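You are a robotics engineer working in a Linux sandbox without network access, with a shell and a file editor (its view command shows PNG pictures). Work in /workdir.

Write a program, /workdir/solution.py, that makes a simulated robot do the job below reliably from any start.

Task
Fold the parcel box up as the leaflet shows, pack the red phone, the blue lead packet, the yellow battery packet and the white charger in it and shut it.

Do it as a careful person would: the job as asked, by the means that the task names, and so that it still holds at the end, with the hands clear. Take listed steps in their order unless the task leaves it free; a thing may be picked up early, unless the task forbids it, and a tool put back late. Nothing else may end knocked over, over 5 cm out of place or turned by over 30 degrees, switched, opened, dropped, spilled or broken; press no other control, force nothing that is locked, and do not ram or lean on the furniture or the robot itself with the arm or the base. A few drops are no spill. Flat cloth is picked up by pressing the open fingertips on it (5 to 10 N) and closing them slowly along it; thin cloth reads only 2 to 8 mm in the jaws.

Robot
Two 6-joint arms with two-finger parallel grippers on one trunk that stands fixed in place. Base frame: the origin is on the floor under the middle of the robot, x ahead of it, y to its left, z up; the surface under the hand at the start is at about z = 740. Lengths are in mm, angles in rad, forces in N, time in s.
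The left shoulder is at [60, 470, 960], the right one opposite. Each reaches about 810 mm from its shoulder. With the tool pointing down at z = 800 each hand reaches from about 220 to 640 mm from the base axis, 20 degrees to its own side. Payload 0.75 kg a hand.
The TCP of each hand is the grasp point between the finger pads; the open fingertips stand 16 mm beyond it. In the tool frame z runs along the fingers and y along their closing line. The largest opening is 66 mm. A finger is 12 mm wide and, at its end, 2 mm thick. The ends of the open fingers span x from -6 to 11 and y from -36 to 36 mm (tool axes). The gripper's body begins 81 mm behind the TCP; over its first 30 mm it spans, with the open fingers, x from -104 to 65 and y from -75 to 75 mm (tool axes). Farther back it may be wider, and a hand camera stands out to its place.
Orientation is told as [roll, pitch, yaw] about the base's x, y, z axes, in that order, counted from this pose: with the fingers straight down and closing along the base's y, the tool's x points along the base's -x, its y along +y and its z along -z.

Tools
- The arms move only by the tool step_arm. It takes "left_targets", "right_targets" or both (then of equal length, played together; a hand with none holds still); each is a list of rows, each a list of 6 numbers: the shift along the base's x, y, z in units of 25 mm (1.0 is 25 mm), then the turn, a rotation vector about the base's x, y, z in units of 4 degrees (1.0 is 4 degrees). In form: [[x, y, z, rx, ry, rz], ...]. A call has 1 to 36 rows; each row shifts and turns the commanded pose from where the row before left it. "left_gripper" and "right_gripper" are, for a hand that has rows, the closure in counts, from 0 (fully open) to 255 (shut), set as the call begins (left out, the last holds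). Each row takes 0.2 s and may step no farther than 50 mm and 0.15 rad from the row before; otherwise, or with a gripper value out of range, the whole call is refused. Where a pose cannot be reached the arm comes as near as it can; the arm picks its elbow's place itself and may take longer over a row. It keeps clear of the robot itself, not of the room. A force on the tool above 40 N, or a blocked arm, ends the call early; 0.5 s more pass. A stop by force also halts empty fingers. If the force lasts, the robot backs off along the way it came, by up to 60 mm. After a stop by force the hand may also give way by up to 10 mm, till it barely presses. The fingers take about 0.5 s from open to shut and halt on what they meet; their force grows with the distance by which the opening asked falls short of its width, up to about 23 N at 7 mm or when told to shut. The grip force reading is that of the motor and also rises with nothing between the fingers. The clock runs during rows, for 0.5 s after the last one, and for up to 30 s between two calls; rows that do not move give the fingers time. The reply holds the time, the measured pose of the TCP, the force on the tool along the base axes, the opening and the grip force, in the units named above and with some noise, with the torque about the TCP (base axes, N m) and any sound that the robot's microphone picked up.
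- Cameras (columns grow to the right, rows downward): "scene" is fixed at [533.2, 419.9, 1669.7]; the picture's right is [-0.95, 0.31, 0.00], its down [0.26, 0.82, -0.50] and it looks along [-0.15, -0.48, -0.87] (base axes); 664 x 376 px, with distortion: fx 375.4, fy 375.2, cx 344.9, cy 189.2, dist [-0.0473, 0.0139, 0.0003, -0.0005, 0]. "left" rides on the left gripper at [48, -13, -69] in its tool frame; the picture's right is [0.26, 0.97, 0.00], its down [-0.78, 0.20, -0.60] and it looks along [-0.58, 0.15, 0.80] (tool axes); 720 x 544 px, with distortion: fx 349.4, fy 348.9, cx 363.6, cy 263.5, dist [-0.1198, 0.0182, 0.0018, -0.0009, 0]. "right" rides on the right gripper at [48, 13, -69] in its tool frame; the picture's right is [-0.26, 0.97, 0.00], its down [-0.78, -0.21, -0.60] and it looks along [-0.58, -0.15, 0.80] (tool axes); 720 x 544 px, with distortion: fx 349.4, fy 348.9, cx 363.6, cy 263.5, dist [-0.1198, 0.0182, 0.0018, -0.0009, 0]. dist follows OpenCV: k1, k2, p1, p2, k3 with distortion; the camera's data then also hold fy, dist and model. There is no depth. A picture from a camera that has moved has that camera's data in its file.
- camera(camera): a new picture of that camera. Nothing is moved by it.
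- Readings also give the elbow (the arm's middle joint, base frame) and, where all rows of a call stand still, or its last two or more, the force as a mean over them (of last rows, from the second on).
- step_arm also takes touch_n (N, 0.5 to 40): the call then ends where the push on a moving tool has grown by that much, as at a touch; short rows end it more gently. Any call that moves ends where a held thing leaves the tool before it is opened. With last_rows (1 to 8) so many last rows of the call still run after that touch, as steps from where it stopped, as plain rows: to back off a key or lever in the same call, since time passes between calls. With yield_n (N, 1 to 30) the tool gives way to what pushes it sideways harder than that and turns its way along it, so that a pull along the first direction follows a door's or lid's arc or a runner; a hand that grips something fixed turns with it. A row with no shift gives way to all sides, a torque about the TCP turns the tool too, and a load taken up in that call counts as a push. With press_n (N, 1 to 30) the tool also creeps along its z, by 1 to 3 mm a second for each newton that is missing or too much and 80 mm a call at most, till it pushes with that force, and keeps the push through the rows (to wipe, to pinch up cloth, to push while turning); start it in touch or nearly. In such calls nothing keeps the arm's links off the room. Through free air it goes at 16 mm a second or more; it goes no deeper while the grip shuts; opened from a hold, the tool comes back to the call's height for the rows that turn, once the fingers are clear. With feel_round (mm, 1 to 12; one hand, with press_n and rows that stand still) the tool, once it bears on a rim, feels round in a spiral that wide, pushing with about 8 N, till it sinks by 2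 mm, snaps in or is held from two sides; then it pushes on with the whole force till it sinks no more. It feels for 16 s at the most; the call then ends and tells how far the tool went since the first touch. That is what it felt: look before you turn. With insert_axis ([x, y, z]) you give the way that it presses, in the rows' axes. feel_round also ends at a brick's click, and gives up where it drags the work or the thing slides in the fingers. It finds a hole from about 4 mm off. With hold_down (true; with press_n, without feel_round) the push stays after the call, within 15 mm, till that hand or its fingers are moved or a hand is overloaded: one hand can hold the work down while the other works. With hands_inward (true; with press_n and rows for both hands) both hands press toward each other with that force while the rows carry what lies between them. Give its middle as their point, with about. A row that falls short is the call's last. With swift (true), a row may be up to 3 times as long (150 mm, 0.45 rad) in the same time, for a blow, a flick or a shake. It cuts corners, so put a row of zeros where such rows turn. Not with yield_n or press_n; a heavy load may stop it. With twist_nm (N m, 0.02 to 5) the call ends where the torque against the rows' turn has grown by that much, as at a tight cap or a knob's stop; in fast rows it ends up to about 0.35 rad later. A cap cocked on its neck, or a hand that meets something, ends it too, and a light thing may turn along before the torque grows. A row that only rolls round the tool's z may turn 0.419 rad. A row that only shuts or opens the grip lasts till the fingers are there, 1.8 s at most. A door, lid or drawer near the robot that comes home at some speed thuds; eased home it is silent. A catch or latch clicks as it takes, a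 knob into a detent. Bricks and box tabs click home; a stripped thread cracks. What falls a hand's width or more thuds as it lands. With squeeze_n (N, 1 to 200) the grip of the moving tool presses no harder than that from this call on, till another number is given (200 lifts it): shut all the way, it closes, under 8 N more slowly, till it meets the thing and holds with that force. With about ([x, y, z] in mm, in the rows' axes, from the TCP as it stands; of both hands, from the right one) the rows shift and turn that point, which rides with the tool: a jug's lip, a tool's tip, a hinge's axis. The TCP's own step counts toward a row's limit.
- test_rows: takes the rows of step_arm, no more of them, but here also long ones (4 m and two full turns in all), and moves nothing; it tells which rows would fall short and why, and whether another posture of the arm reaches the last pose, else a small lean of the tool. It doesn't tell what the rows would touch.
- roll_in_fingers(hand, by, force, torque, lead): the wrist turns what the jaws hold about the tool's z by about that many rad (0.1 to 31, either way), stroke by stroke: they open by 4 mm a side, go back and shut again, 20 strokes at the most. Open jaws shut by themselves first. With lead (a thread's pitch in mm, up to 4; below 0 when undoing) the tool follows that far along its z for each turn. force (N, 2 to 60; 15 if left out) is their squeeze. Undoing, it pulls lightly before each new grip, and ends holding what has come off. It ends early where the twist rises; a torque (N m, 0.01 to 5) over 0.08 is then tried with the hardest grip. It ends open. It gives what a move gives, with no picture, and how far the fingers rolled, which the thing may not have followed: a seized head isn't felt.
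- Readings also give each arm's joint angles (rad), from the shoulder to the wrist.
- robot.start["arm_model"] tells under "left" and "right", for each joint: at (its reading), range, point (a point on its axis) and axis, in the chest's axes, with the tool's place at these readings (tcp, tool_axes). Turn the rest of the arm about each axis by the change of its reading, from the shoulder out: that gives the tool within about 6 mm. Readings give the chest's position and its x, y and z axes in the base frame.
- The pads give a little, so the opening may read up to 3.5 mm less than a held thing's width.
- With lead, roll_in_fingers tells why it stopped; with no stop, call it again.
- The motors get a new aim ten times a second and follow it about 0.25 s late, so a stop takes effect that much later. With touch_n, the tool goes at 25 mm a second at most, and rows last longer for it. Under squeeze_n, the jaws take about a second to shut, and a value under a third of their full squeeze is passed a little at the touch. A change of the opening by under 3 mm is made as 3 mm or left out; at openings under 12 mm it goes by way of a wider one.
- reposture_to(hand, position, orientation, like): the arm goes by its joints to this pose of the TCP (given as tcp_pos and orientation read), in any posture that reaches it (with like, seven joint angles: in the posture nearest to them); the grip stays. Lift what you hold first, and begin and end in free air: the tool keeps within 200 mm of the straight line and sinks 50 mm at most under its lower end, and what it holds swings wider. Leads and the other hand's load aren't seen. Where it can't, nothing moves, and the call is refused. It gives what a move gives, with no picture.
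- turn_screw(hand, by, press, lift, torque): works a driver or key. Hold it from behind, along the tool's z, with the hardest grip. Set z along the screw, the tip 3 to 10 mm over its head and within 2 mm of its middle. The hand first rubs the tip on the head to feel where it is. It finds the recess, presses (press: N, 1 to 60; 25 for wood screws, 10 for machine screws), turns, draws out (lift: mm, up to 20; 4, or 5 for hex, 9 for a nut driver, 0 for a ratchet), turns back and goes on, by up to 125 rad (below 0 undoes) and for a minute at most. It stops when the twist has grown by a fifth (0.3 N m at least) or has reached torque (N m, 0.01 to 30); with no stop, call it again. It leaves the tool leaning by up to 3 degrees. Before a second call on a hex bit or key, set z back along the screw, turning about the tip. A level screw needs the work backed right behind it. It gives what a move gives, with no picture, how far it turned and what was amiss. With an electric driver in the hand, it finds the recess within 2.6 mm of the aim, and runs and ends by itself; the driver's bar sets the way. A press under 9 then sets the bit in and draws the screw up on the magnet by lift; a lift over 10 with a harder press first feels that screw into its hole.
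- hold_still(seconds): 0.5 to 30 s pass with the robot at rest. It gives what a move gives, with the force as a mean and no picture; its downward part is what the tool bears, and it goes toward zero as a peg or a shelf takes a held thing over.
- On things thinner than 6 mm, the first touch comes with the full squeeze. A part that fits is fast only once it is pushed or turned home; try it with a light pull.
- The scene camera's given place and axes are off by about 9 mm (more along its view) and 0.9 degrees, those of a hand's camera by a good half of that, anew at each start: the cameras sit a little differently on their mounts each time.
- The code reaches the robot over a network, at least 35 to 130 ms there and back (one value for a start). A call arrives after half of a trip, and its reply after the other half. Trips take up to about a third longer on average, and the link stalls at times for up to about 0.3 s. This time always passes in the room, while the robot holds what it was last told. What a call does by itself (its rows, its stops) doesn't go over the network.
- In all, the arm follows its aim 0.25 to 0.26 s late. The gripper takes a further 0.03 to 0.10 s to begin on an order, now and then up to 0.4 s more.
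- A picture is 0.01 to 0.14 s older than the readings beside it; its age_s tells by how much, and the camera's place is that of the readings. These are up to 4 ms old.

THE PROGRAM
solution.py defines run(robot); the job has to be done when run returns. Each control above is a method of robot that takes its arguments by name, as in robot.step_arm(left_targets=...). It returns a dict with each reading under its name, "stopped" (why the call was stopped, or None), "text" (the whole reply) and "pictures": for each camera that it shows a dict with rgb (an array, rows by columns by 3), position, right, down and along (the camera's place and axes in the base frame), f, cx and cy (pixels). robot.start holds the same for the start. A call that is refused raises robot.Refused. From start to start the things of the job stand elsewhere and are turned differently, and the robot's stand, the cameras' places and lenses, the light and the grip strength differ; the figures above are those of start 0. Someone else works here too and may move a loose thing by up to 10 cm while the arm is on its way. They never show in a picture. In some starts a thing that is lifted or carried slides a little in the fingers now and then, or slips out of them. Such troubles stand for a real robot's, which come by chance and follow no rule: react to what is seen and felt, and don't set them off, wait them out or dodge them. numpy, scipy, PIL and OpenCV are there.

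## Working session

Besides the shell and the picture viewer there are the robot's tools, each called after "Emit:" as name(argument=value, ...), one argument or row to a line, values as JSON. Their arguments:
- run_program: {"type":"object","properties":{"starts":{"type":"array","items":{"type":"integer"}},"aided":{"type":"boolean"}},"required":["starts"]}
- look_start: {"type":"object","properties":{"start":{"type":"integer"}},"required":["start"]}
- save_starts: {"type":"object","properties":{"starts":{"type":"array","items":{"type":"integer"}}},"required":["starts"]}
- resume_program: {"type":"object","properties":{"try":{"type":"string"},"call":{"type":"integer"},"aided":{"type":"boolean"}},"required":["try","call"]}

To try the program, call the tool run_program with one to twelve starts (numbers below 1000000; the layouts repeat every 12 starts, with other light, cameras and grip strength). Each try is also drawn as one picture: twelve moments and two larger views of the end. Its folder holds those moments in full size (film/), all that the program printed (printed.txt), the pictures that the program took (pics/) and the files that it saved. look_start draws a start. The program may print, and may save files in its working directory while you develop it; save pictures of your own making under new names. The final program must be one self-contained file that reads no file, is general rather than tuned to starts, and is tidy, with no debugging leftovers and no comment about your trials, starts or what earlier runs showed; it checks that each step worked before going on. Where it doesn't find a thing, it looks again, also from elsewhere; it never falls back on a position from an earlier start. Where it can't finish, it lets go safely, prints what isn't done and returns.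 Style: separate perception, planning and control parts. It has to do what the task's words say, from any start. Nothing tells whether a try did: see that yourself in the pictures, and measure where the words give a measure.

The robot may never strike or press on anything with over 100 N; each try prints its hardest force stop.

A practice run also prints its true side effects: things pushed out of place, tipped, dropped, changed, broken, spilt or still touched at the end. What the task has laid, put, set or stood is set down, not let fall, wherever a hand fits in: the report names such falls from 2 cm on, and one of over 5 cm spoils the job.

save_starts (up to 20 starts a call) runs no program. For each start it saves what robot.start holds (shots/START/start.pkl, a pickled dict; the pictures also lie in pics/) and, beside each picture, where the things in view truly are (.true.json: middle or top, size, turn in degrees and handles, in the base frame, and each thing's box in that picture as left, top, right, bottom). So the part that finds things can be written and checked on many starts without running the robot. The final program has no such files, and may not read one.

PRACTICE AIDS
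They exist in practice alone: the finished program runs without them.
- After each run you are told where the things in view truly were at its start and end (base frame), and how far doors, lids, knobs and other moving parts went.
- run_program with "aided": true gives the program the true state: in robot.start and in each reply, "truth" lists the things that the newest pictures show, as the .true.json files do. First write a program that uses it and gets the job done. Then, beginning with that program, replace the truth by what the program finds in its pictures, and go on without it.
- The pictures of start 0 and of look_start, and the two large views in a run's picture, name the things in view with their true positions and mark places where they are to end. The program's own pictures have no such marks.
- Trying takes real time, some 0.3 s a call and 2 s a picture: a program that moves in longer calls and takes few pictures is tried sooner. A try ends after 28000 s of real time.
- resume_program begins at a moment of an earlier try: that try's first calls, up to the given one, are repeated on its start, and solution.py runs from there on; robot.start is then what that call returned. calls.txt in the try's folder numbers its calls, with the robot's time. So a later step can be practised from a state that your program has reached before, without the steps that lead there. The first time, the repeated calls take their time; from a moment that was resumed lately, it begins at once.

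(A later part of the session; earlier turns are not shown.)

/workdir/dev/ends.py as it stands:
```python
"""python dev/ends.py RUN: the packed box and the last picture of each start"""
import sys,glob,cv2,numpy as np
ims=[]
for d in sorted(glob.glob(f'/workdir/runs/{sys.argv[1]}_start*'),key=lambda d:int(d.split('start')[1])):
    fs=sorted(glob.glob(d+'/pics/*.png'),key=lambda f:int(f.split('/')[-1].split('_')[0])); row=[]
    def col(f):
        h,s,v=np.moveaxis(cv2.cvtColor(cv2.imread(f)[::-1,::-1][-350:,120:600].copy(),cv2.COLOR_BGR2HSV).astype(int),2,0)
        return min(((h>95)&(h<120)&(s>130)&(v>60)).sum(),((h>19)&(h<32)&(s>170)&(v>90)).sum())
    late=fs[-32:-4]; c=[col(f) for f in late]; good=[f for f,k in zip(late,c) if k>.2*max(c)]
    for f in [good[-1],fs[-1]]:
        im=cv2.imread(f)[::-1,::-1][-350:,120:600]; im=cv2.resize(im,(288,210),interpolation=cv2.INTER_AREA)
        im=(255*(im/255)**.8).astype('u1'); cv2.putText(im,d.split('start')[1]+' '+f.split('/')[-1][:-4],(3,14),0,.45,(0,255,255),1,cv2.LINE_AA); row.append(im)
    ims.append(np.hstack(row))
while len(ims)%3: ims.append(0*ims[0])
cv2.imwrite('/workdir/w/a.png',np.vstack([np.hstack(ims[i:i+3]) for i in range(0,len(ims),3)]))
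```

Emit:
run_program(
  starts=[117,119,120,121,122,123,124,125,126,127,128,129],
)

```text
start 117: the program ran to its end; ended at 1111 s after 469 calls; force stops 0; side effects: none; picture: runs/088_start117/film.png
truly, at the start (base frame, mm): parcel box middle [432.0, -58.0, 741.0], turned 178.0 degrees; red phone middle [352.0, 243.0, 748.0], turned -120.0 degrees; parcel box inside top [432.0, -60.0, 743.0], turned 178.0 degrees; blue lead packet middle [475.0, 364.0, 750.0], turned 57.0 degrees; yellow battery packet middle [589.0, 261.0, 748.0], turned 152.0 degrees; white charger middle [463.0, 276.0, 752.0], turned 46.0 degrees; parcel box right side middle [303.0, -53.0, 741.0], turned to 0.0 degrees (shut 90.0, open 0.0); parcel box right front ear middle [307.0, 55.0, 741.0], turned to -0.0 degrees (shut 90.0, open 0.0); parcel box right back ear middle [298.0, -160.0, 741.0], turned to 0.0 degrees (shut 90.0, open 0.0); parcel box inner wall middle [438.0, 112.0, 741.0], turned to -0.0 degrees (shut 90.0, open 0.0); parcel box front wall middle [436.0, 51.0, 741.0], turned to -0.0 degrees (shut 90.0, open 0.0); parcel box back wall middle [427.0, -167.0, 741.0], turned to -0.0 degrees (shut 90.0, open 0.0); parcel box wall top middle [437.0, 82.0, 741.0], turned to -0.0 degrees (shut 90.0, open 0.0); parcel box left side middle [561.0, -63.0, 741.0], turned to 0.0 degrees (shut 90.0, open 0.0); parcel box right lid wing middle [305.0, -270.0, 741.0], turned to 0.0 degrees (shut 90.0, open 0.0); parcel box left front ear middle [565.0, 44.0, 741.0], turned to -0.0 degrees (shut 90.0, open 0.0)
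truly, at the end (base frame, mm): parcel box middle [406.0, 65.0, 741.0], turned 175.0 degrees; parcel box inside top [406.0, 63.0, 743.0], turned 175.0 degrees; parcel box wall top middle [413.0, 143.0, 797.0], turned to 87.0 degrees (shut 90.0, open 0.0)
truly, parts that move: parcel box right side turns from 90 (shut) to 0 (open) degrees: 0 at the start, 0 to 150.9 on the way, 89.2 at the end; parcel box right front ear turns from 90 (shut) to 0 (open) degrees: -0 at the start, -44.2 to 157.2 on the way, 89.6 at the end; parcel box right back ear turns from 90 (shut) to 0 (open) degrees: 0 at the start, -44.2 to 156.2 on the way, 89.5 at the end; parcel box inner wall turns from 90 (shut) to 0 (open) degrees: -0 at the start, -4.8 to 154.6 on the way, 92.2 at the end; parcel box front wall turns from 90 (shut) to 0 (open) degrees: -0 at the start, -0.2 to 90.6 on the way, 89.5 at the end; parcel box back wall turns from 90 (shut) to 0 (open) degrees: -0 at the start, -1.2 to 90.5 on the way, 87.9 at the end; parcel box wall top turns from 90 (shut) to 0 (open) degrees: -0 at the start, -0 to 88.9 on the way, 87 at the end; parcel box left side turns from 90 (shut) to 0 (open) degrees: 0 at the start, 0 to 158.3 on the way, 89.7 at the end
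The box is packed and shut.

start 119: the program ran to its end; ended at 1138 s after 467 calls; force stops 0; side effects: none; picture: runs/088_start119/film.png
truly, at the start (base frame, mm): parcel box middle [431.0, -116.0, 741.0], turned 178.0 degrees; red phone middle [404.0, 221.0, 748.0], turned 88.0 degrees; parcel box inside top [430.0, -118.0, 743.0], turned 178.0 degrees; blue lead packet middle [607.0, 268.0, 750.0], turned 153.0 degrees; yellow battery packet middle [577.0, 161.0, 748.0], turned 170.0 degrees; white charger middle [546.0, 387.0, 752.0], turned -101.0 degrees; parcel box right front ear middle [305.0, -4.0, 741.0], turned to -0.0 degrees (shut 90.0, open 0.0); parcel box right side middle [301.0, -111.0, 741.0], turned to 0.0 degrees (shut 90.0, open 0.0); parcel box front wall middle [434.0, -7.0, 741.0], turned to -0.0 degrees (shut 90.0, open 0.0); parcel box wall top middle [436.0, 24.0, 741.0], turned to -0.0 degrees (shut 90.0, open 0.0); parcel box inner wall middle [437.0, 54.0, 741.0], turned to -0.0 degrees (shut 90.0, open 0.0); parcel box right back ear middle [298.0, -219.0, 741.0], turned to 0.0 degrees (shut 90.0, open 0.0); parcel box back wall middle [427.0, -225.0, 741.0], turned to -0.0 degrees (shut 90.0, open 0.0); parcel box left front ear middle [563.0, -13.0, 741.0], turned to -0.0 degrees (shut 90.0, open 0.0); parcel box left side middle [560.0, -121.0, 741.0], turned to 0.0 degrees (shut 90.0, open 0.0); parcel box right lid wing middle [305.0, -328.0, 741.0], turned to 0.0 degrees (shut 90.0, open 0.0)
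truly, at the end (base frame, mm): parcel box middle [408.0, 79.0, 741.0], turned 171.0 degrees; parcel box inside top [407.0, 78.0, 743.0], turned 171.0 degrees; parcel box wall top middle [420.0, 157.0, 797.0], turned to 84.5 degrees (shut 90.0, open 0.0)
truly, parts that move: parcel box right front ear turns from 90 (shut) to 0 (open) degrees: -0 at the start, -54.5 to 155.1 on the way, 89.6 at the end; parcel box right side turns from 90 (shut) to 0 (open) degrees: 0 at the start, 0 to 153.7 on the way, 90.5 at the end; parcel box front wall turns from 90 (shut) to 0 (open) degrees: -0 at the start, -0.2 to 90.6 on the way, 89.5 at the end; parcel box wall top turns from 90 (shut) to 0 (open) degrees: -0 at the start, -0 to 85.5 on the way, 84.5 at the end; parcel box inner wall turns from 90 (shut) to 0 (open) degrees: -0 at the start, -3 to 154.6 on the way, 94.7 at the end; parcel box right back ear turns from 90 (shut) to 0 (open) degrees: 0 at the start, -54.5 to 155.8 on the way, 89.5 at the end; parcel box back wall turns from 90 (shut) to 0 (open) degrees: -0 at the start, -1 to 90.5 on the way, 87.8 at the end; parcel box left front ear turns from 90 (shut) to 0 (open) degrees: -0 at the start, -64.9 to 154.6 on the way, 89.6 at the end
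The box is packed and shut.

start 120: the program ran to its end; ended at 1413 s after 601 calls; force stops 0; side effects: none; picture: runs/088_start120/film.png
truly, at the start (base frame, mm): parcel box middle [303.0, -151.0, 741.0], turned 115.0 degrees; red phone middle [639.0, 120.0, 748.0], turned 115.0 degrees; parcel box inside top [302.0, -152.0, 743.0], turned 115.0 degrees; blue lead packet middle [553.0, 205.0, 750.0], turned 30.0 degrees; yellow battery packet middle [612.0, -126.0, 748.0], turned -28.0 degrees; white charger middle [531.0, 45.0, 752.0], turned -153.0 degrees; parcel box front wall middle [402.0, -105.0, 741.0], turned to -0.0 degrees (shut 90.0, open 0.0); parcel box left front ear middle [455.0, -223.0, 741.0], turned to -0.0 degrees (shut 90.0, open 0.0); parcel box left side middle [358.0, -268.0, 741.0], turned to 0.0 degrees (shut 90.0, open 0.0); parcel box wall top middle [430.0, -92.0, 741.0], turned to -0.0 degrees (shut 90.0, open 0.0); parcel box inner wall middle [458.0, -79.0, 741.0], turned to -0.0 degrees (shut 90.0, open 0.0); parcel box back wall middle [204.0, -198.0, 741.0], turned to -0.0 degrees (shut 90.0, open 0.0); parcel box left back ear middle [261.0, -314.0, 741.0], turned to 0.0 degrees (shut 90.0, open 0.0); parcel box right front ear middle [346.0, 11.0, 741.0], turned to -0.0 degrees (shut 90.0, open 0.0); parcel box right side middle [249.0, -35.0, 741.0], turned to 0.0 degrees (shut 90.0, open 0.0); parcel box right back ear middle [151.0, -80.0, 741.0], turned to 0.0 degrees (shut 90.0, open 0.0)
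truly, at the end (base frame, mm): parcel box middle [416.0, 44.0, 741.0], turned 175.0 degrees; parcel box inside top [416.0, 42.0, 743.0], turned 175.0 degrees; box leaflet middle [605.0, -436.0, 873.0], turned -131.0 degrees
truly, parts that move: parcel box front wall turns from 90 (shut) to 0 (open) degrees: -0 at the start, -0.2 to 90.6 on the way, 89.5 at the end; parcel box left front ear turns from 90 (shut) to 0 (open) degrees: -0 at the start, -66.7 to 156.7 on the way, 89.6 at the end; parcel box left side turns from 90 (shut) to 0 (open) degrees: 0 at the start, 0 to 157.7 on the way, 90.1 at the end; parcel box wall top turns from 90 (shut) to 0 (open) degrees: -0 at the start, -0.1 to 86.9 on the way, 86 at the end; parcel box inner wall turns from 90 (shut) to 0 (open) degrees: -0 at the start, -2.6 to 154.6 on the way, 93.2 at the end; parcel box back wall turns from 90 (shut) to 0 (open) degrees: -0 at the start, -1.4 to 90.5 on the way, 87.9 at the end; parcel box left back ear turns from 90 (shut) to 0 (open) degrees: 0 at the start, -66.7 to 155.8 on the way, 89.5 at the end; parcel box right front ear turns from 90 (shut) to 0 (open) degrees: -0 at the start, -57.9 to 155.3 on the way, 89.6 at the end
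The box is packed and shut.

start 121: the program ran to its end; ended at 1095 s after 459 calls; force stops 0; side effects: none; picture: runs/088_start121/film.png
truly, at the start (base frame, mm): parcel box middle [444.0, -54.0, 741.0], turned -171.0 degrees; red phone middle [352.0, 239.0, 748.0], turned -94.0 degrees; parcel box inside top [444.0, -55.0, 743.0], turned -171.0 degrees; blue lead packet middle [389.0, 373.0, 750.0], turned 129.0 degrees; yellow battery packet middle [508.0, 243.0, 748.0], turned 152.0 degrees; white charger middle [536.0, 360.0, 752.0], turned 126.0 degrees; parcel box right front ear middle [299.0, 32.0, 741.0], turned to -0.0 degrees (shut 90.0, open 0.0); parcel box right side middle [316.0, -75.0, 741.0], turned to 0.0 degrees (shut 90.0, open 0.0); parcel box front wall middle [426.0, 54.0, 741.0], turned to -0.0 degrees (shut 90.0, open 0.0); parcel box wall top middle [421.0, 85.0, 741.0], turned to -0.0 degrees (shut 90.0, open 0.0); parcel box right back ear middle [334.0, -181.0, 741.0], turned to 0.0 degrees (shut 90.0, open 0.0); parcel box inner wall middle [416.0, 115.0, 741.0], turned to -0.0 degrees (shut 90.0, open 0.0); parcel box back wall middle [462.0, -161.0, 741.0], turned to -0.0 degrees (shut 90.0, open 0.0); parcel box right lid wing middle [362.0, -287.0, 741.0], turned to 0.0 degrees (shut 90.0, open 0.0); parcel box left front ear middle [554.0, 74.0, 741.0], turned to -0.0 degrees (shut 90.0, open 0.0); parcel box left side middle [571.0, -33.0, 741.0], turned to 0.0 degrees (shut 90.0, open 0.0)
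truly, at the end (base frame, mm): parcel box inside top [404.0, 69.0, 743.0], turned 180.0 degrees; parcel box wall top middle [404.0, 150.0, 797.0], turned to 85.0 degrees (shut 90.0, open 0.0)
truly, parts that move: parcel box right front ear turns from 90 (shut) to 0 (open) degrees: -0 at the start, -41.9 to 156.3 on the way, 89.6 at the end; parcel box right side turns from 90 (shut) to 0 (open) degrees: 0 at the start, 0 to 150.2 on the way, 89 at the end; parcel box front wall turns from 90 (shut) to 0 (open) degrees: -0 at the start, -0.2 to 90.5 on the way, 89.5 at the end; parcel box wall top turns from 90 (shut) to 0 (open) degrees: -0 at the start, -0.1 to 86.9 on the way, 85 at the end; parcel box right back ear turns from 90 (shut) to 0 (open) degrees: 0 at the start, -41.8 to 156 on the way, 89.5 at the end; parcel box inner wall turns from 90 (shut) to 0 (open) degrees: -0 at the start, -9.4 to 154.6 on the way, 94.2 at the end; parcel box back wall turns from 90 (shut) to 0 (open) degrees: -0 at the start, -1 to 90.5 on the way, 87.8 at the end; parcel box right lid wing turns from 90 (shut) to 0 (open) degrees: 0 at the start, 0 to 164 on the way, 96.7 at the end
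Trying again: the fingers missed the white charger.
Trying again: the white charger has been moved.
The box is packed and shut.

start 122: the program ran to its end; ended at 1301 s after 545 calls; force stops 0; side effects: none; picture: runs/088_start122/film.png
truly, at the start (base frame, mm): parcel box middle [350.0, -34.0, 741.0], turned 162.0 degrees; red phone middle [313.0, 240.0, 748.0], turned -107.0 degrees; parcel box inside top [350.0, -36.0, 743.0], turned 162.0 degrees; blue lead packet middle [403.0, 370.0, 750.0], turned -160.0 degrees; yellow battery packet middle [568.0, 298.0, 748.0], turned 94.0 degrees; white charger middle [436.0, 222.0, 752.0], turned -42.0 degrees; parcel box right side middle [227.0, 5.0, 741.0], turned to -0.0 degrees (shut 90.0, open 0.0); parcel box right front ear middle [259.0, 107.0, 741.0], turned to -0.0 degrees (shut 90.0, open 0.0); parcel box front wall middle [383.0, 70.0, 741.0], turned to -0.0 degrees (shut 90.0, open 0.0); parcel box right back ear middle [195.0, -98.0, 741.0], turned to 0.0 degrees (shut 90.0, open 0.0); parcel box back wall middle [317.0, -138.0, 741.0], turned to -0.0 degrees (shut 90.0, open 0.0); parcel box wall top middle [392.0, 99.0, 741.0], turned to -0.0 degrees (shut 90.0, open 0.0); parcel box inner wall middle [401.0, 128.0, 741.0], turned to -0.0 degrees (shut 90.0, open 0.0); parcel box left side middle [473.0, -73.0, 741.0], turned to 0.0 degrees (shut 90.0, open 0.0); parcel box left front ear middle [505.0, 29.0, 741.0], turned to -0.0 degrees (shut 90.0, open 0.0); parcel box left back ear middle [441.0, -176.0, 741.0], turned to 0.0 degrees (shut 90.0, open 0.0)
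truly, at the end (base frame, mm): parcel box middle [377.0, 67.0, 741.0], turned 178.0 degrees; parcel box inside top [377.0, 65.0, 743.0], turned 178.0 degrees; parcel box wall top middle [380.0, 145.0, 797.0], turned to 83.5 degrees (shut 90.0, open 0.0)
truly, parts that move: parcel box right side turns from 90 (shut) to 0 (open) degrees: -0 at the start, -0 to 152.5 on the way, 89.6 at the end; parcel box right front ear turns from 90 (shut) to 0 (open) degrees: -0 at the start, -50.4 to 156.2 on the way, 89.6 at the end; parcel box front wall turns from 90 (shut) to 0 (open) degrees: -0 at the start, -0.2 to 90.6 on the way, 89.5 at the end; parcel box right back ear turns from 90 (shut) to 0 (open) degrees: 0 at the start, -50.4 to 155.5 on the way, 89.5 at the end; parcel box back wall turns from 90 (shut) to 0 (open) degrees: -0 at the start, -1.3 to 90.5 on the way, 87.8 at the end; parcel box wall top turns from 90 (shut) to 0 (open) degrees: -0 at the start, -0.1 to 86 on the way, 83.5 at the end; parcel box inner wall turns from 90 (shut) to 0 (open) degrees: -0 at the start, -1.6 to 154.6 on the way, 95.7 at the end; parcel box left side turns from 90 (shut) to 0 (open) degrees: 0 at the start, 0 to 155.7 on the way, 89.7 at the end
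The box is packed and shut.

start 123: the program ran to its end; ended at 1130 s after 474 calls; force stops 0; side effects: none; picture: runs/088_start123/film.png
truly, at the start (base frame, mm): parcel box middle [401.0, -126.0, 741.0], turned -155.0 degrees; red phone middle [287.0, 128.0, 748.0], turned -112.0 degrees; parcel box inside top [402.0, -127.0, 743.0], turned -155.0 degrees; blue lead packet middle [357.0, 233.0, 750.0], turned -67.0 degrees; yellow battery packet middle [460.0, 168.0, 748.0], turned -28.0 degrees; white charger middle [515.0, 287.0, 752.0], turned -12.0 degrees; parcel box right side middle [284.0, -181.0, 741.0], turned to 0.0 degrees (shut 90.0, open 0.0); parcel box front wall middle [355.0, -27.0, 741.0], turned to -0.0 degrees (shut 90.0, open 0.0); parcel box right front ear middle [239.0, -84.0, 741.0], turned to -0.0 degrees (shut 90.0, open 0.0); parcel box wall top middle [341.0, 1.0, 741.0], turned to -0.0 degrees (shut 90.0, open 0.0); parcel box inner wall middle [328.0, 28.0, 741.0], turned to -0.0 degrees (shut 90.0, open 0.0); parcel box back wall middle [448.0, -225.0, 741.0], turned to -0.0 degrees (shut 90.0, open 0.0); parcel box right back ear middle [330.0, -278.0, 741.0], turned to 0.0 degrees (shut 90.0, open 0.0); parcel box left side middle [518.0, -71.0, 741.0], turned to 0.0 degrees (shut 90.0, open 0.0); parcel box left front ear middle [472.0, 26.0, 741.0], turned to -0.0 degrees (shut 90.0, open 0.0); parcel box left back ear middle [564.0, -168.0, 741.0], turned to 0.0 degrees (shut 90.0, open 0.0)
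truly, at the end (base frame, mm): parcel box middle [427.0, 70.0, 741.0], turned 172.0 degrees; parcel box inside top [427.0, 68.0, 743.0], turned 172.0 degrees; parcel box wall top middle [438.0, 147.0, 797.0], turned to 83.6 degrees (shut 90.0, open 0.0)
truly, parts that move: parcel box right side turns from 90 (shut) to 0 (open) degrees: 0 at the start, 0 to 151.6 on the way, 89.9 at the end; parcel box front wall turns from 90 (shut) to 0 (open) degrees: -0 at the start, -0.2 to 90.6 on the way, 89.5 at the end; parcel box right front ear turns from 90 (shut) to 0 (open) degrees: -0 at the start, -47.1 to 155.9 on the way, 89.6 at the end; parcel box wall top turns from 90 (shut) to 0 (open) degrees: -0 at the start, -0 to 84.5 on the way, 83.6 at the end; parcel box inner wall turns from 90 (shut) to 0 (open) degrees: -0 at the start, -5.6 to 154.6 on the way, 95.6 at the end; parcel box back wall turns from 90 (shut) to 0 (open) degrees: -0 at the start, -0.9 to 90.5 on the way, 87.8 at the end; parcel box right back ear turns from 90 (shut) to 0 (open) degrees: 0 at the start, -47.1 to 154.8 on the way, 89.5 at the end; parcel box left side turns from 90 (shut) to 0 (open) degrees: 0 at the start, 0 to 158.8 on the way, 89.7 at the end
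The box is packed and shut.

start 124: the program ran to its end; ended at 1166 s after 495 calls; force stops 0; side effects: none; picture: runs/088_start124/film.png
truly, at the start (base frame, mm): parcel box middle [411.0, -31.0, 741.0], turned 153.0 degrees; red phone middle [316.0, 262.0, 748.0], turned -175.0 degrees; parcel box inside top [410.0, -33.0, 743.0], turned 153.0 degrees; blue lead packet middle [455.0, 350.0, 750.0], turned -151.0 degrees; yellow battery packet middle [593.0, 163.0, 748.0], turned -94.0 degrees; white charger middle [544.0, 335.0, 752.0], turned 88.0 degrees; parcel box right back ear middle [247.0, -69.0, 741.0], turned to 0.0 degrees (shut 90.0, open 0.0); parcel box right side middle [296.0, 27.0, 741.0], turned to 0.0 degrees (shut 90.0, open 0.0); parcel box back wall middle [362.0, -128.0, 741.0], turned to -0.0 degrees (shut 90.0, open 0.0); parcel box right lid wing middle [208.0, -171.0, 741.0], turned to 0.0 degrees (shut 90.0, open 0.0); parcel box right front ear middle [345.0, 123.0, 741.0], turned to -0.0 degrees (shut 90.0, open 0.0); parcel box lid middle [315.0, -221.0, 741.0], turned to -0.0 degrees (shut 90.0, open 0.0); parcel box front wall middle [460.0, 66.0, 741.0], turned to -0.0 degrees (shut 90.0, open 0.0); parcel box inner wall middle [488.0, 121.0, 741.0], turned to -0.0 degrees (shut 90.0, open 0.0); parcel box wall top middle [474.0, 94.0, 741.0], turned to -0.0 degrees (shut 90.0, open 0.0); parcel box left back ear middle [477.0, -185.0, 741.0], turned to 0.0 degrees (shut 90.0, open 0.0)
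truly, at the end (base frame, mm): parcel box middle [403.0, 63.0, 741.0], turned 173.0 degrees; parcel box inside top [403.0, 62.0, 743.0], turned 173.0 degrees; parcel box wall top middle [412.0, 141.0, 797.0], turned to 86.4 degrees (shut 90.0, open 0.0)
truly, parts that move: parcel box right back ear turns from 90 (shut) to 0 (open) degrees: 0 at the start, -54.8 to 154.9 on the way, 89.5 at the end; parcel box right side turns from 90 (shut) to 0 (open) degrees: 0 at the start, 0 to 153.7 on the way, 90.4 at the end; parcel box back wall turns from 90 (shut) to 0 (open) degrees: -0 at the start, -1 to 90.5 on the way, 87.8 at the end; parcel box right lid wing turns from 90 (shut) to 0 (open) degrees: 0 at the start, 0 to 162.6 on the way, 95.5 at the end; parcel box right front ear turns from 90 (shut) to 0 (open) degrees: -0 at the start, -54.8 to 154.2 on the way, 89.6 at the end; parcel box lid turns from 90 (shut) to 0 (open) degrees: -0 at the start, -0.1 to 94.3 on the way, 94.3 at the end; parcel box front wall turns from 90 (shut) to 0 (open) degrees: -0 at the start, -0.2 to 90.6 on the way, 89.5 at the end; parcel box inner wall turns from 90 (shut) to 0 (open) degrees: -0 at the start, -0.5 to 154.6 on the way, 92.9 at the end
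The box is packed and shut.

start 125: the program ran to its end; ended at 1109 s after 477 calls; force stops 0; side effects: none; picture: runs/088_start125/film.png
truly, at the start (base frame, mm): parcel box middle [348.0, -112.0, 741.0], turned -169.0 degrees; red phone middle [316.0, 163.0, 748.0], turned -101.0 degrees; parcel box inside top [348.0, -114.0, 743.0], turned -169.0 degrees; blue lead packet middle [278.0, 288.0, 750.0], turned 45.0 degrees; yellow battery packet middle [455.0, 115.0, 748.0], turned 37.0 degrees; white charger middle [397.0, 389.0, 752.0], turned -83.0 degrees; parcel box front wall middle [327.0, -5.0, 741.0], turned to -0.0 degrees (shut 90.0, open 0.0); parcel box right front ear middle [201.0, -31.0, 741.0], turned to -0.0 degrees (shut 90.0, open 0.0); parcel box wall top middle [321.0, 25.0, 741.0], turned to -0.0 degrees (shut 90.0, open 0.0); parcel box right side middle [221.0, -137.0, 741.0], turned to 0.0 degrees (shut 90.0, open 0.0); parcel box inner wall middle [316.0, 55.0, 741.0], turned to -0.0 degrees (shut 90.0, open 0.0); parcel box back wall middle [368.0, -220.0, 741.0], turned to -0.0 degrees (shut 90.0, open 0.0); parcel box right back ear middle [241.0, -242.0, 741.0], turned to 0.0 degrees (shut 90.0, open 0.0); parcel box left front ear middle [454.0, 18.0, 741.0], turned to -0.0 degrees (shut 90.0, open 0.0); parcel box left side middle [475.0, -88.0, 741.0], turned to 0.0 degrees (shut 90.0, open 0.0); parcel box left back ear middle [495.0, -194.0, 741.0], turned to 0.0 degrees (shut 90.0, open 0.0)
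truly, at the end (base frame, mm): parcel box middle [365.0, 57.0, 741.0], turned -169.0 degrees; parcel box inside top [365.0, 55.0, 743.0], turned -169.0 degrees; parcel box wall top middle [351.0, 134.0, 797.0], turned to 83.4 degrees (shut 90.0, open 0.0)
truly, parts that move: parcel box front wall turns from 90 (shut) to 0 (open) degrees: -0 at the start, -0.2 to 90.6 on the way, 89.5 at the end; parcel box right front ear turns from 90 (shut) to 0 (open) degrees: -0 at the start, -47.6 to 155.7 on the way, 89.6 at the end; parcel box wall top turns from 90 (shut) to 0 (open) degrees: -0 at the start, -0.1 to 85.8 on the way, 83.4 at the end; parcel box right side turns from 90 (shut) to 0 (open) degrees: 0 at the start, 0 to 151.7 on the way, 89.6 at the end; parcel box inner wall turns from 90 (shut) to 0 (open) degrees: -0 at the start, -3.2 to 154.6 on the way, 95.8 at the end; parcel box back wall turns from 90 (shut) to 0 (open) degrees: -0 at the start, -0.7 to 90.5 on the way, 87.8 at the end; parcel box right back ear turns from 90 (shut) to 0 (open) degrees: 0 at the start, -47.5 to 156.4 on the way, 89.5 at the end; parcel box left front ear turns from 90 (shut) to 0 (open) degrees: -0 at the start, -69.6 to 154.8 on the way, 89.6 at the end
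The box is packed and shut.

start 126: the program ran to its end; ended at 1132 s after 482 calls; force stops 0; side effects: none; picture: runs/088_start126/film.png
truly, at the start (base frame, mm): parcel box middle [346.0, -170.0, 741.0], turned -177.0 degrees; red phone middle [323.0, 136.0, 748.0], turned -68.0 degrees; parcel box inside top [346.0, -172.0, 743.0], turned -177.0 degrees; blue lead packet middle [306.0, 265.0, 750.0], turned 157.0 degrees; yellow battery packet middle [513.0, 137.0, 748.0], turned -102.0 degrees; white charger middle [433.0, 358.0, 752.0], turned -176.0 degrees; parcel box front wall middle [341.0, -61.0, 741.0], turned to -0.0 degrees (shut 90.0, open 0.0); parcel box wall top middle [339.0, -30.0, 741.0], turned to -0.0 degrees (shut 90.0, open 0.0); parcel box inner wall middle [338.0, 0.0, 741.0], turned to -0.0 degrees (shut 90.0, open 0.0); parcel box left front ear middle [470.0, -57.0, 741.0], turned to -0.0 degrees (shut 90.0, open 0.0); parcel box right front ear middle [212.0, -69.0, 741.0], turned to -0.0 degrees (shut 90.0, open 0.0); parcel box left side middle [475.0, -164.0, 741.0], turned to 0.0 degrees (shut 90.0, open 0.0); parcel box right side middle [217.0, -177.0, 741.0], turned to 0.0 degrees (shut 90.0, open 0.0); parcel box back wall middle [351.0, -280.0, 741.0], turned to -0.0 degrees (shut 90.0, open 0.0); parcel box left back ear middle [480.0, -272.0, 741.0], turned to 0.0 degrees (shut 90.0, open 0.0); parcel box right back ear middle [223.0, -284.0, 741.0], turned to 0.0 degrees (shut 90.0, open 0.0)
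truly, at the end (base frame, mm): parcel box middle [403.0, 63.0, 741.0], turned 176.0 degrees; parcel box inside top [403.0, 61.0, 743.0], turned 176.0 degrees; parcel box wall top middle [408.0, 141.0, 797.0], turned to 85.6 degrees (shut 90.0, open 0.0)
truly, parts that move: parcel box front wall turns from 90 (shut) to 0 (open) degrees: -0 at the start, -0.2 to 90.6 on the way, 89.5 at the end; parcel box wall top turns from 90 (shut) to 0 (open) degrees: -0 at the start, -0 to 87.7 on the way, 85.6 at the end; parcel box inner wall turns from 90 (shut) to 0 (open) degrees: -0 at the start, -2.2 to 154.6 on the way, 93.6 at the end; parcel box left front ear turns from 90 (shut) to 0 (open) degrees: -0 at the start, -65.2 to 155.7 on the way, 89.6 at the end; parcel box right front ear turns from 90 (shut) to 0 (open) degrees: -0 at the start, -47.1 to 155.4 on the way, 89.6 at the end; parcel box left side turns from 90 (shut) to 0 (open) degrees: 0 at the start, 0 to 156.8 on the way, 89.7 at the end; parcel box right side turns from 90 (shut) to 0 (open) degrees: 0 at the start, 0 to 151.5 on the way, 89.6 at the end; parcel box back wall turns from 90 (shut) to 0 (open) degrees: -0 at the start, -1.1 to 90.5 on the way, 88.4 at the end
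Trying again: the fingers missed the yellow battery packet.
Trying again: the yellow battery packet has been moved.
The box is packed and shut.

start 127: the program ran to its end; ended at 1146 s after 478 calls; force stops 0; side effects: none; picture: runs/088_start127/film.png
truly, at the start (base frame, mm): parcel box middle [374.0, -12.0, 741.0], turned -173.0 degrees; red phone middle [289.0, 370.0, 748.0], turned -99.0 degrees; parcel box inside top [375.0, -14.0, 743.0], turned -173.0 degrees; blue lead packet middle [414.0, 263.0, 750.0], turned 144.0 degrees; yellow battery packet middle [570.0, 366.0, 748.0], turned 21.0 degrees; white charger middle [302.0, 276.0, 752.0], turned 53.0 degrees; parcel box right front ear middle [233.0, 79.0, 741.0], turned to -0.0 degrees (shut 90.0, open 0.0); parcel box right side middle [246.0, -28.0, 741.0], turned to 0.0 degrees (shut 90.0, open 0.0); parcel box front wall middle [361.0, 96.0, 741.0], turned to -0.0 degrees (shut 90.0, open 0.0); parcel box wall top middle [358.0, 127.0, 741.0], turned to -0.0 degrees (shut 90.0, open 0.0); parcel box inner wall middle [354.0, 157.0, 741.0], turned to -0.0 degrees (shut 90.0, open 0.0); parcel box right back ear middle [259.0, -135.0, 741.0], turned to 0.0 degrees (shut 90.0, open 0.0); parcel box back wall middle [388.0, -121.0, 741.0], turned to -0.0 degrees (shut 90.0, open 0.0); parcel box left front ear middle [490.0, 110.0, 741.0], turned to -0.0 degrees (shut 90.0, open 0.0); parcel box left side middle [503.0, 3.0, 741.0], turned to 0.0 degrees (shut 90.0, open 0.0); parcel box left back ear middle [515.0, -104.0, 741.0], turned to 0.0 degrees (shut 90.0, open 0.0)
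truly, at the end (base frame, mm): parcel box middle [398.0, 91.0, 741.0], turned 172.0 degrees; parcel box inside top [398.0, 89.0, 743.0], turned 172.0 degrees; parcel box wall top middle [409.0, 168.0, 797.0], turned to 83.5 degrees (shut 90.0, open 0.0); parcel box front wall middle [409.0, 172.0, 769.0], turned to 89.5 degrees (shut 90.0, open 0.0); parcel box inner wall middle [408.0, 165.0, 770.0], turned to 95.7 degrees (shut 90.0, open 0.0)
truly, parts that move: parcel box right front ear turns from 90 (shut) to 0 (open) degrees: -0 at the start, -52 to 156 on the way, 89.6 at the end; parcel box right side turns from 90 (shut) to 0 (open) degrees: 0 at the start, 0 to 153 on the way, 89.7 at the end; parcel box front wall turns from 90 (shut) to 0 (open) degrees: -0 at the start, -0.2 to 90.6 on the way, 89.5 at the end; parcel box wall top turns from 90 (shut) to 0 (open) degrees: -0 at the start, -0 to 84.4 on the way, 83.5 at the end; parcel box inner wall turns from 90 (shut) to 0 (open) degrees: -0 at the start, -6 to 154.6 on the way, 95.7 at the end; parcel box right back ear turns from 90 (shut) to 0 (open) degrees: 0 at the start, -52 to 156.9 on the way, 89.5 at the end; parcel box back wall turns from 90 (shut) to 0 (open) degrees: -0 at the start, -1.4 to 90.5 on the way, 88 at the end; parcel box left front ear turns from 90 (shut) to 0 (open) degrees: -0 at the start, -69.7 to 152.8 on the way, 89.6 at the end
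Trying again: the fingers missed the red phone.
Trying again: the red phone has been moved.
The box is packed and shut.

start 128: the program ran to its end; ended at 1355 s after 576 calls; force stops 1, the hardest at 40 N; side effects: none; picture: runs/088_start128/film.png
truly, at the start (base frame, mm): parcel box middle [379.0, -165.0, 741.0], turned 166.0 degrees; red phone middle [420.0, 102.0, 748.0], turned -102.0 degrees; parcel box inside top [379.0, -167.0, 743.0], turned 166.0 degrees; blue lead packet middle [426.0, 278.0, 750.0], turned 21.0 degrees; yellow battery packet middle [565.0, 122.0, 748.0], turned -43.0 degrees; white charger middle [275.0, 238.0, 752.0], turned -142.0 degrees; parcel box front wall middle [405.0, -59.0, 741.0], turned to -0.0 degrees (shut 90.0, open 0.0); parcel box right front ear middle [279.0, -30.0, 741.0], turned to -0.0 degrees (shut 90.0, open 0.0); parcel box wall top middle [412.0, -29.0, 741.0], turned to -0.0 degrees (shut 90.0, open 0.0); parcel box inner wall middle [419.0, 1.0, 741.0], turned to -0.0 degrees (shut 90.0, open 0.0); parcel box right side middle [254.0, -135.0, 741.0], turned to 0.0 degrees (shut 90.0, open 0.0); parcel box left front ear middle [530.0, -91.0, 741.0], turned to -0.0 degrees (shut 90.0, open 0.0); parcel box left side middle [505.0, -195.0, 741.0], turned to 0.0 degrees (shut 90.0, open 0.0); parcel box back wall middle [354.0, -271.0, 741.0], turned to -0.0 degrees (shut 90.0, open 0.0); parcel box right back ear middle [229.0, -239.0, 741.0], turned to 0.0 degrees (shut 90.0, open 0.0); parcel box left back ear middle [480.0, -300.0, 741.0], turned to 0.0 degrees (shut 90.0, open 0.0)
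truly, at the end (base frame, mm): parcel box middle [405.0, 60.0, 741.0], turned 174.0 degrees; parcel box inside top [405.0, 58.0, 743.0], turned 174.0 degrees; parcel box wall top middle [413.0, 138.0, 797.0], turned to 85.6 degrees (shut 90.0, open 0.0)
truly, parts that move: parcel box front wall turns from 90 (shut) to 0 (open) degrees: -0 at the start, -0.2 to 90.6 on the way, 89.5 at the end; parcel box right front ear turns from 90 (shut) to 0 (open) degrees: -0 at the start, -35.2 to 157.4 on the way, 89.6 at the end; parcel box wall top turns from 90 (shut) to 0 (open) degrees: -0 at the start, -0.1 to 86.6 on the way, 85.6 at the end; parcel box inner wall turns from 90 (shut) to 0 (open) degrees: -0 at the start, -6.7 to 154.6 on the way, 93.6 at the end; parcel box right side turns from 90 (shut) to 0 (open) degrees: 0 at the start, 0 to 148.7 on the way, 89.7 at the end; parcel box left front ear turns from 90 (shut) to 0 (open) degrees: -0 at the start, -68.9 to 157 on the way, 89.6 at the end; parcel box left side turns from 90 (shut) to 0 (open) degrees: 0 at the start, 0 to 158.3 on the way, 89.7 at the end; parcel box back wall turns from 90 (shut) to 0 (open) degrees: -0 at the start, -0.9 to 90.5 on the way, 87.9 at the end
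Trying again: stopped in row 2 (left hand): the force on the tool passed its limit at 40 N.
The box is packed and shut.

start 129: the program ran to its end; ended at 1101 s after 470 calls; force stops 1, the hardest at 40 N; side effects: none; picture: runs/088_start129/film.png
truly, at the start (base frame, mm): parcel box middle [432.0, -58.0, 741.0], turned 178.0 degrees; red phone middle [352.0, 243.0, 748.0], turned -120.0 degrees; parcel box inside top [432.0, -60.0, 743.0], turned 178.0 degrees; blue lead packet middle [475.0, 364.0, 750.0], turned 57.0 degrees; yellow battery packet middle [589.0, 261.0, 748.0], turned 152.0 degrees; white charger middle [463.0, 276.0, 752.0], turned 46.0 degrees; parcel box right side middle [303.0, -53.0, 741.0], turned to 0.0 degrees (shut 90.0, open 0.0); parcel box right front ear middle [307.0, 55.0, 741.0], turned to -0.0 degrees (shut 90.0, open 0.0); parcel box front wall middle [436.0, 51.0, 741.0], turned to -0.0 degrees (shut 90.0, open 0.0); parcel box right back ear middle [298.0, -160.0, 741.0], turned to 0.0 degrees (shut 90.0, open 0.0); parcel box wall top middle [437.0, 82.0, 741.0], turned to -0.0 degrees (shut 90.0, open 0.0); parcel box inner wall middle [438.0, 112.0, 741.0], turned to -0.0 degrees (shut 90.0, open 0.0); parcel box back wall middle [427.0, -167.0, 741.0], turned to -0.0 degrees (shut 90.0, open 0.0); parcel box right lid wing middle [305.0, -270.0, 741.0], turned to 0.0 degrees (shut 90.0, open 0.0); parcel box left side middle [561.0, -63.0, 741.0], turned to 0.0 degrees (shut 90.0, open 0.0); parcel box left front ear middle [565.0, 44.0, 741.0], turned to -0.0 degrees (shut 90.0, open 0.0)
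truly, at the end (base frame, mm): parcel box middle [403.0, 64.0, 741.0], turned 177.0 degrees; parcel box inside top [403.0, 62.0, 743.0], turned 177.0 degrees; parcel box wall top middle [407.0, 142.0, 797.0], turned to 86.3 degrees (shut 90.0, open 0.0)
truly, parts that move: parcel box right side turns from 90 (shut) to 0 (open) degrees: 0 at the start, 0 to 150.9 on the way, 89.6 at the end; parcel box right front ear turns from 90 (shut) to 0 (open) degrees: -0 at the start, -44.1 to 154.8 on the way, 89.6 at the end; parcel box front wall turns from 90 (shut) to 0 (open) degrees: -0 at the start, -0.2 to 90.5 on the way, 89.5 at the end; parcel box right back ear turns from 90 (shut) to 0 (open) degrees: 0 at the start, -44 to 156.1 on the way, 89.5 at the end; parcel box wall top turns from 90 (shut) to 0 (open) degrees: -0 at the start, -0 to 87.3 on the way, 86.3 at the end; parcel box inner wall turns from 90 (shut) to 0 (open) degrees: -0 at the start, -6 to 154.6 on the way, 92.9 at the end; parcel box back wall turns from 90 (shut) to 0 (open) degrees: -0 at the start, -1.5 to 90.5 on the way, 88.3 at the end; parcel box right lid wing turns from 90 (shut) to 0 (open) degrees: 0 at the start, 0 to 163 on the way, 96.7 at the end
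Trying again: the fingers missed the yellow battery packet.
Trying again: the yellow battery packet has been moved.
The box is packed and shut.
```

```bash
cd /workdir && cmp solution.py w/final_088.py && echo same && ls runs | tail -14 && python dev/ends.py 088
```

```text
same
087_start118
087_start750005
088_start117
088_start119
088_start120
088_start121
088_start122
088_start123
088_start124
088_start125
088_start126
088_start127
088_start128
088_start129
```

View /workdir/w/a.png

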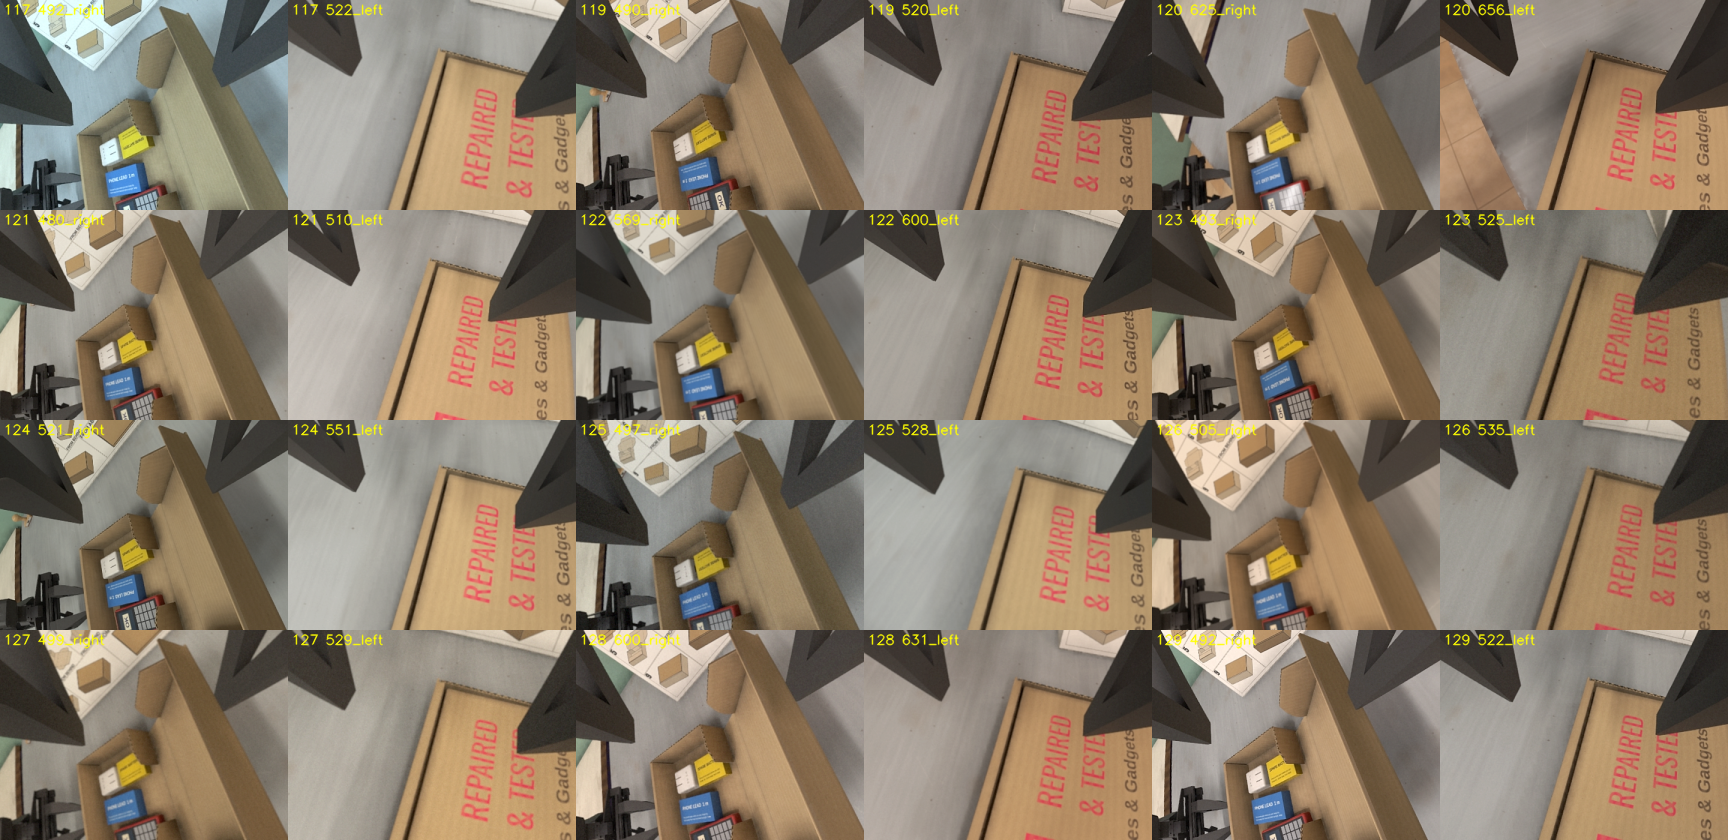

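```bash
cd /workdir && cat dev/ends.py && ls runs/088_start117 runs/088_start117/film && cat runs/088_start128/printed.txt
```

```text
"""python dev/ends.py RUN: the packed box and the last picture of each start"""
import sys,glob,cv2,numpy as np
ims=[]
for d in sorted(glob.glob(f'/workdir/runs/{sys.argv[1]}_start*'),key=lambda d:int(d.split('start')[1])):
    fs=sorted(glob.glob(d+'/pics/*.png'),key=lambda f:int(f.split('/')[-1].split('_')[0])); row=[]
    def col(f):
        h,s,v=np.moveaxis(cv2.cvtColor(cv2.imread(f)[::-1,::-1][-350:,120:600].copy(),cv2.COLOR_BGR2HSV).astype(int),2,0)
        return min(((h>95)&(h<120)&(s>130)&(v>60)).sum(),((h>19)&(h<32)&(s>170)&(v>90)).sum())
    late=fs[-32:-4]; c=[col(f) for f in late]; good=[f for f,k in zip(late,c) if k>.2*max(c)]
    for f in [good[-1],fs[-1]]:
        im=cv2.imread(f)[::-1,::-1][-350:,120:600]; im=cv2.resize(im,(288,210),interpolation=cv2.INTER_AREA)
        im=(255*(im/255)**.8).astype('u1'); cv2.putText(im,d.split('start')[1]+' '+f.split('/')[-1][:-4],(3,14),0,.45,(0,255,255),1,cv2.LINE_AA); row.append(im)
    ims.append(np.hstack(row))
while len(ims)%3: ims.append(0*ims[0])
cv2.imwrite('/workdir/w/a.png',np.vstack([np.hstack(ims[i:i+3]) for i in range(0,len(ims),3)]))
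runs/088_start117:
calls.txt
film
film.png
pics
printed.txt
solution.py

runs/088_start117/film:
00_0s.png
01_64s.png
02_98s.png
03_125s.png
04_181s.png
05_256s.png
06_363s.png
07_504s.png
08_702s.png
09_823s.png
10_961s.png
11_1111s.png
Trying again: stopped in row 2 (left hand): the force on the tool passed its limit at 40 N.
The box is packed and shut.
```

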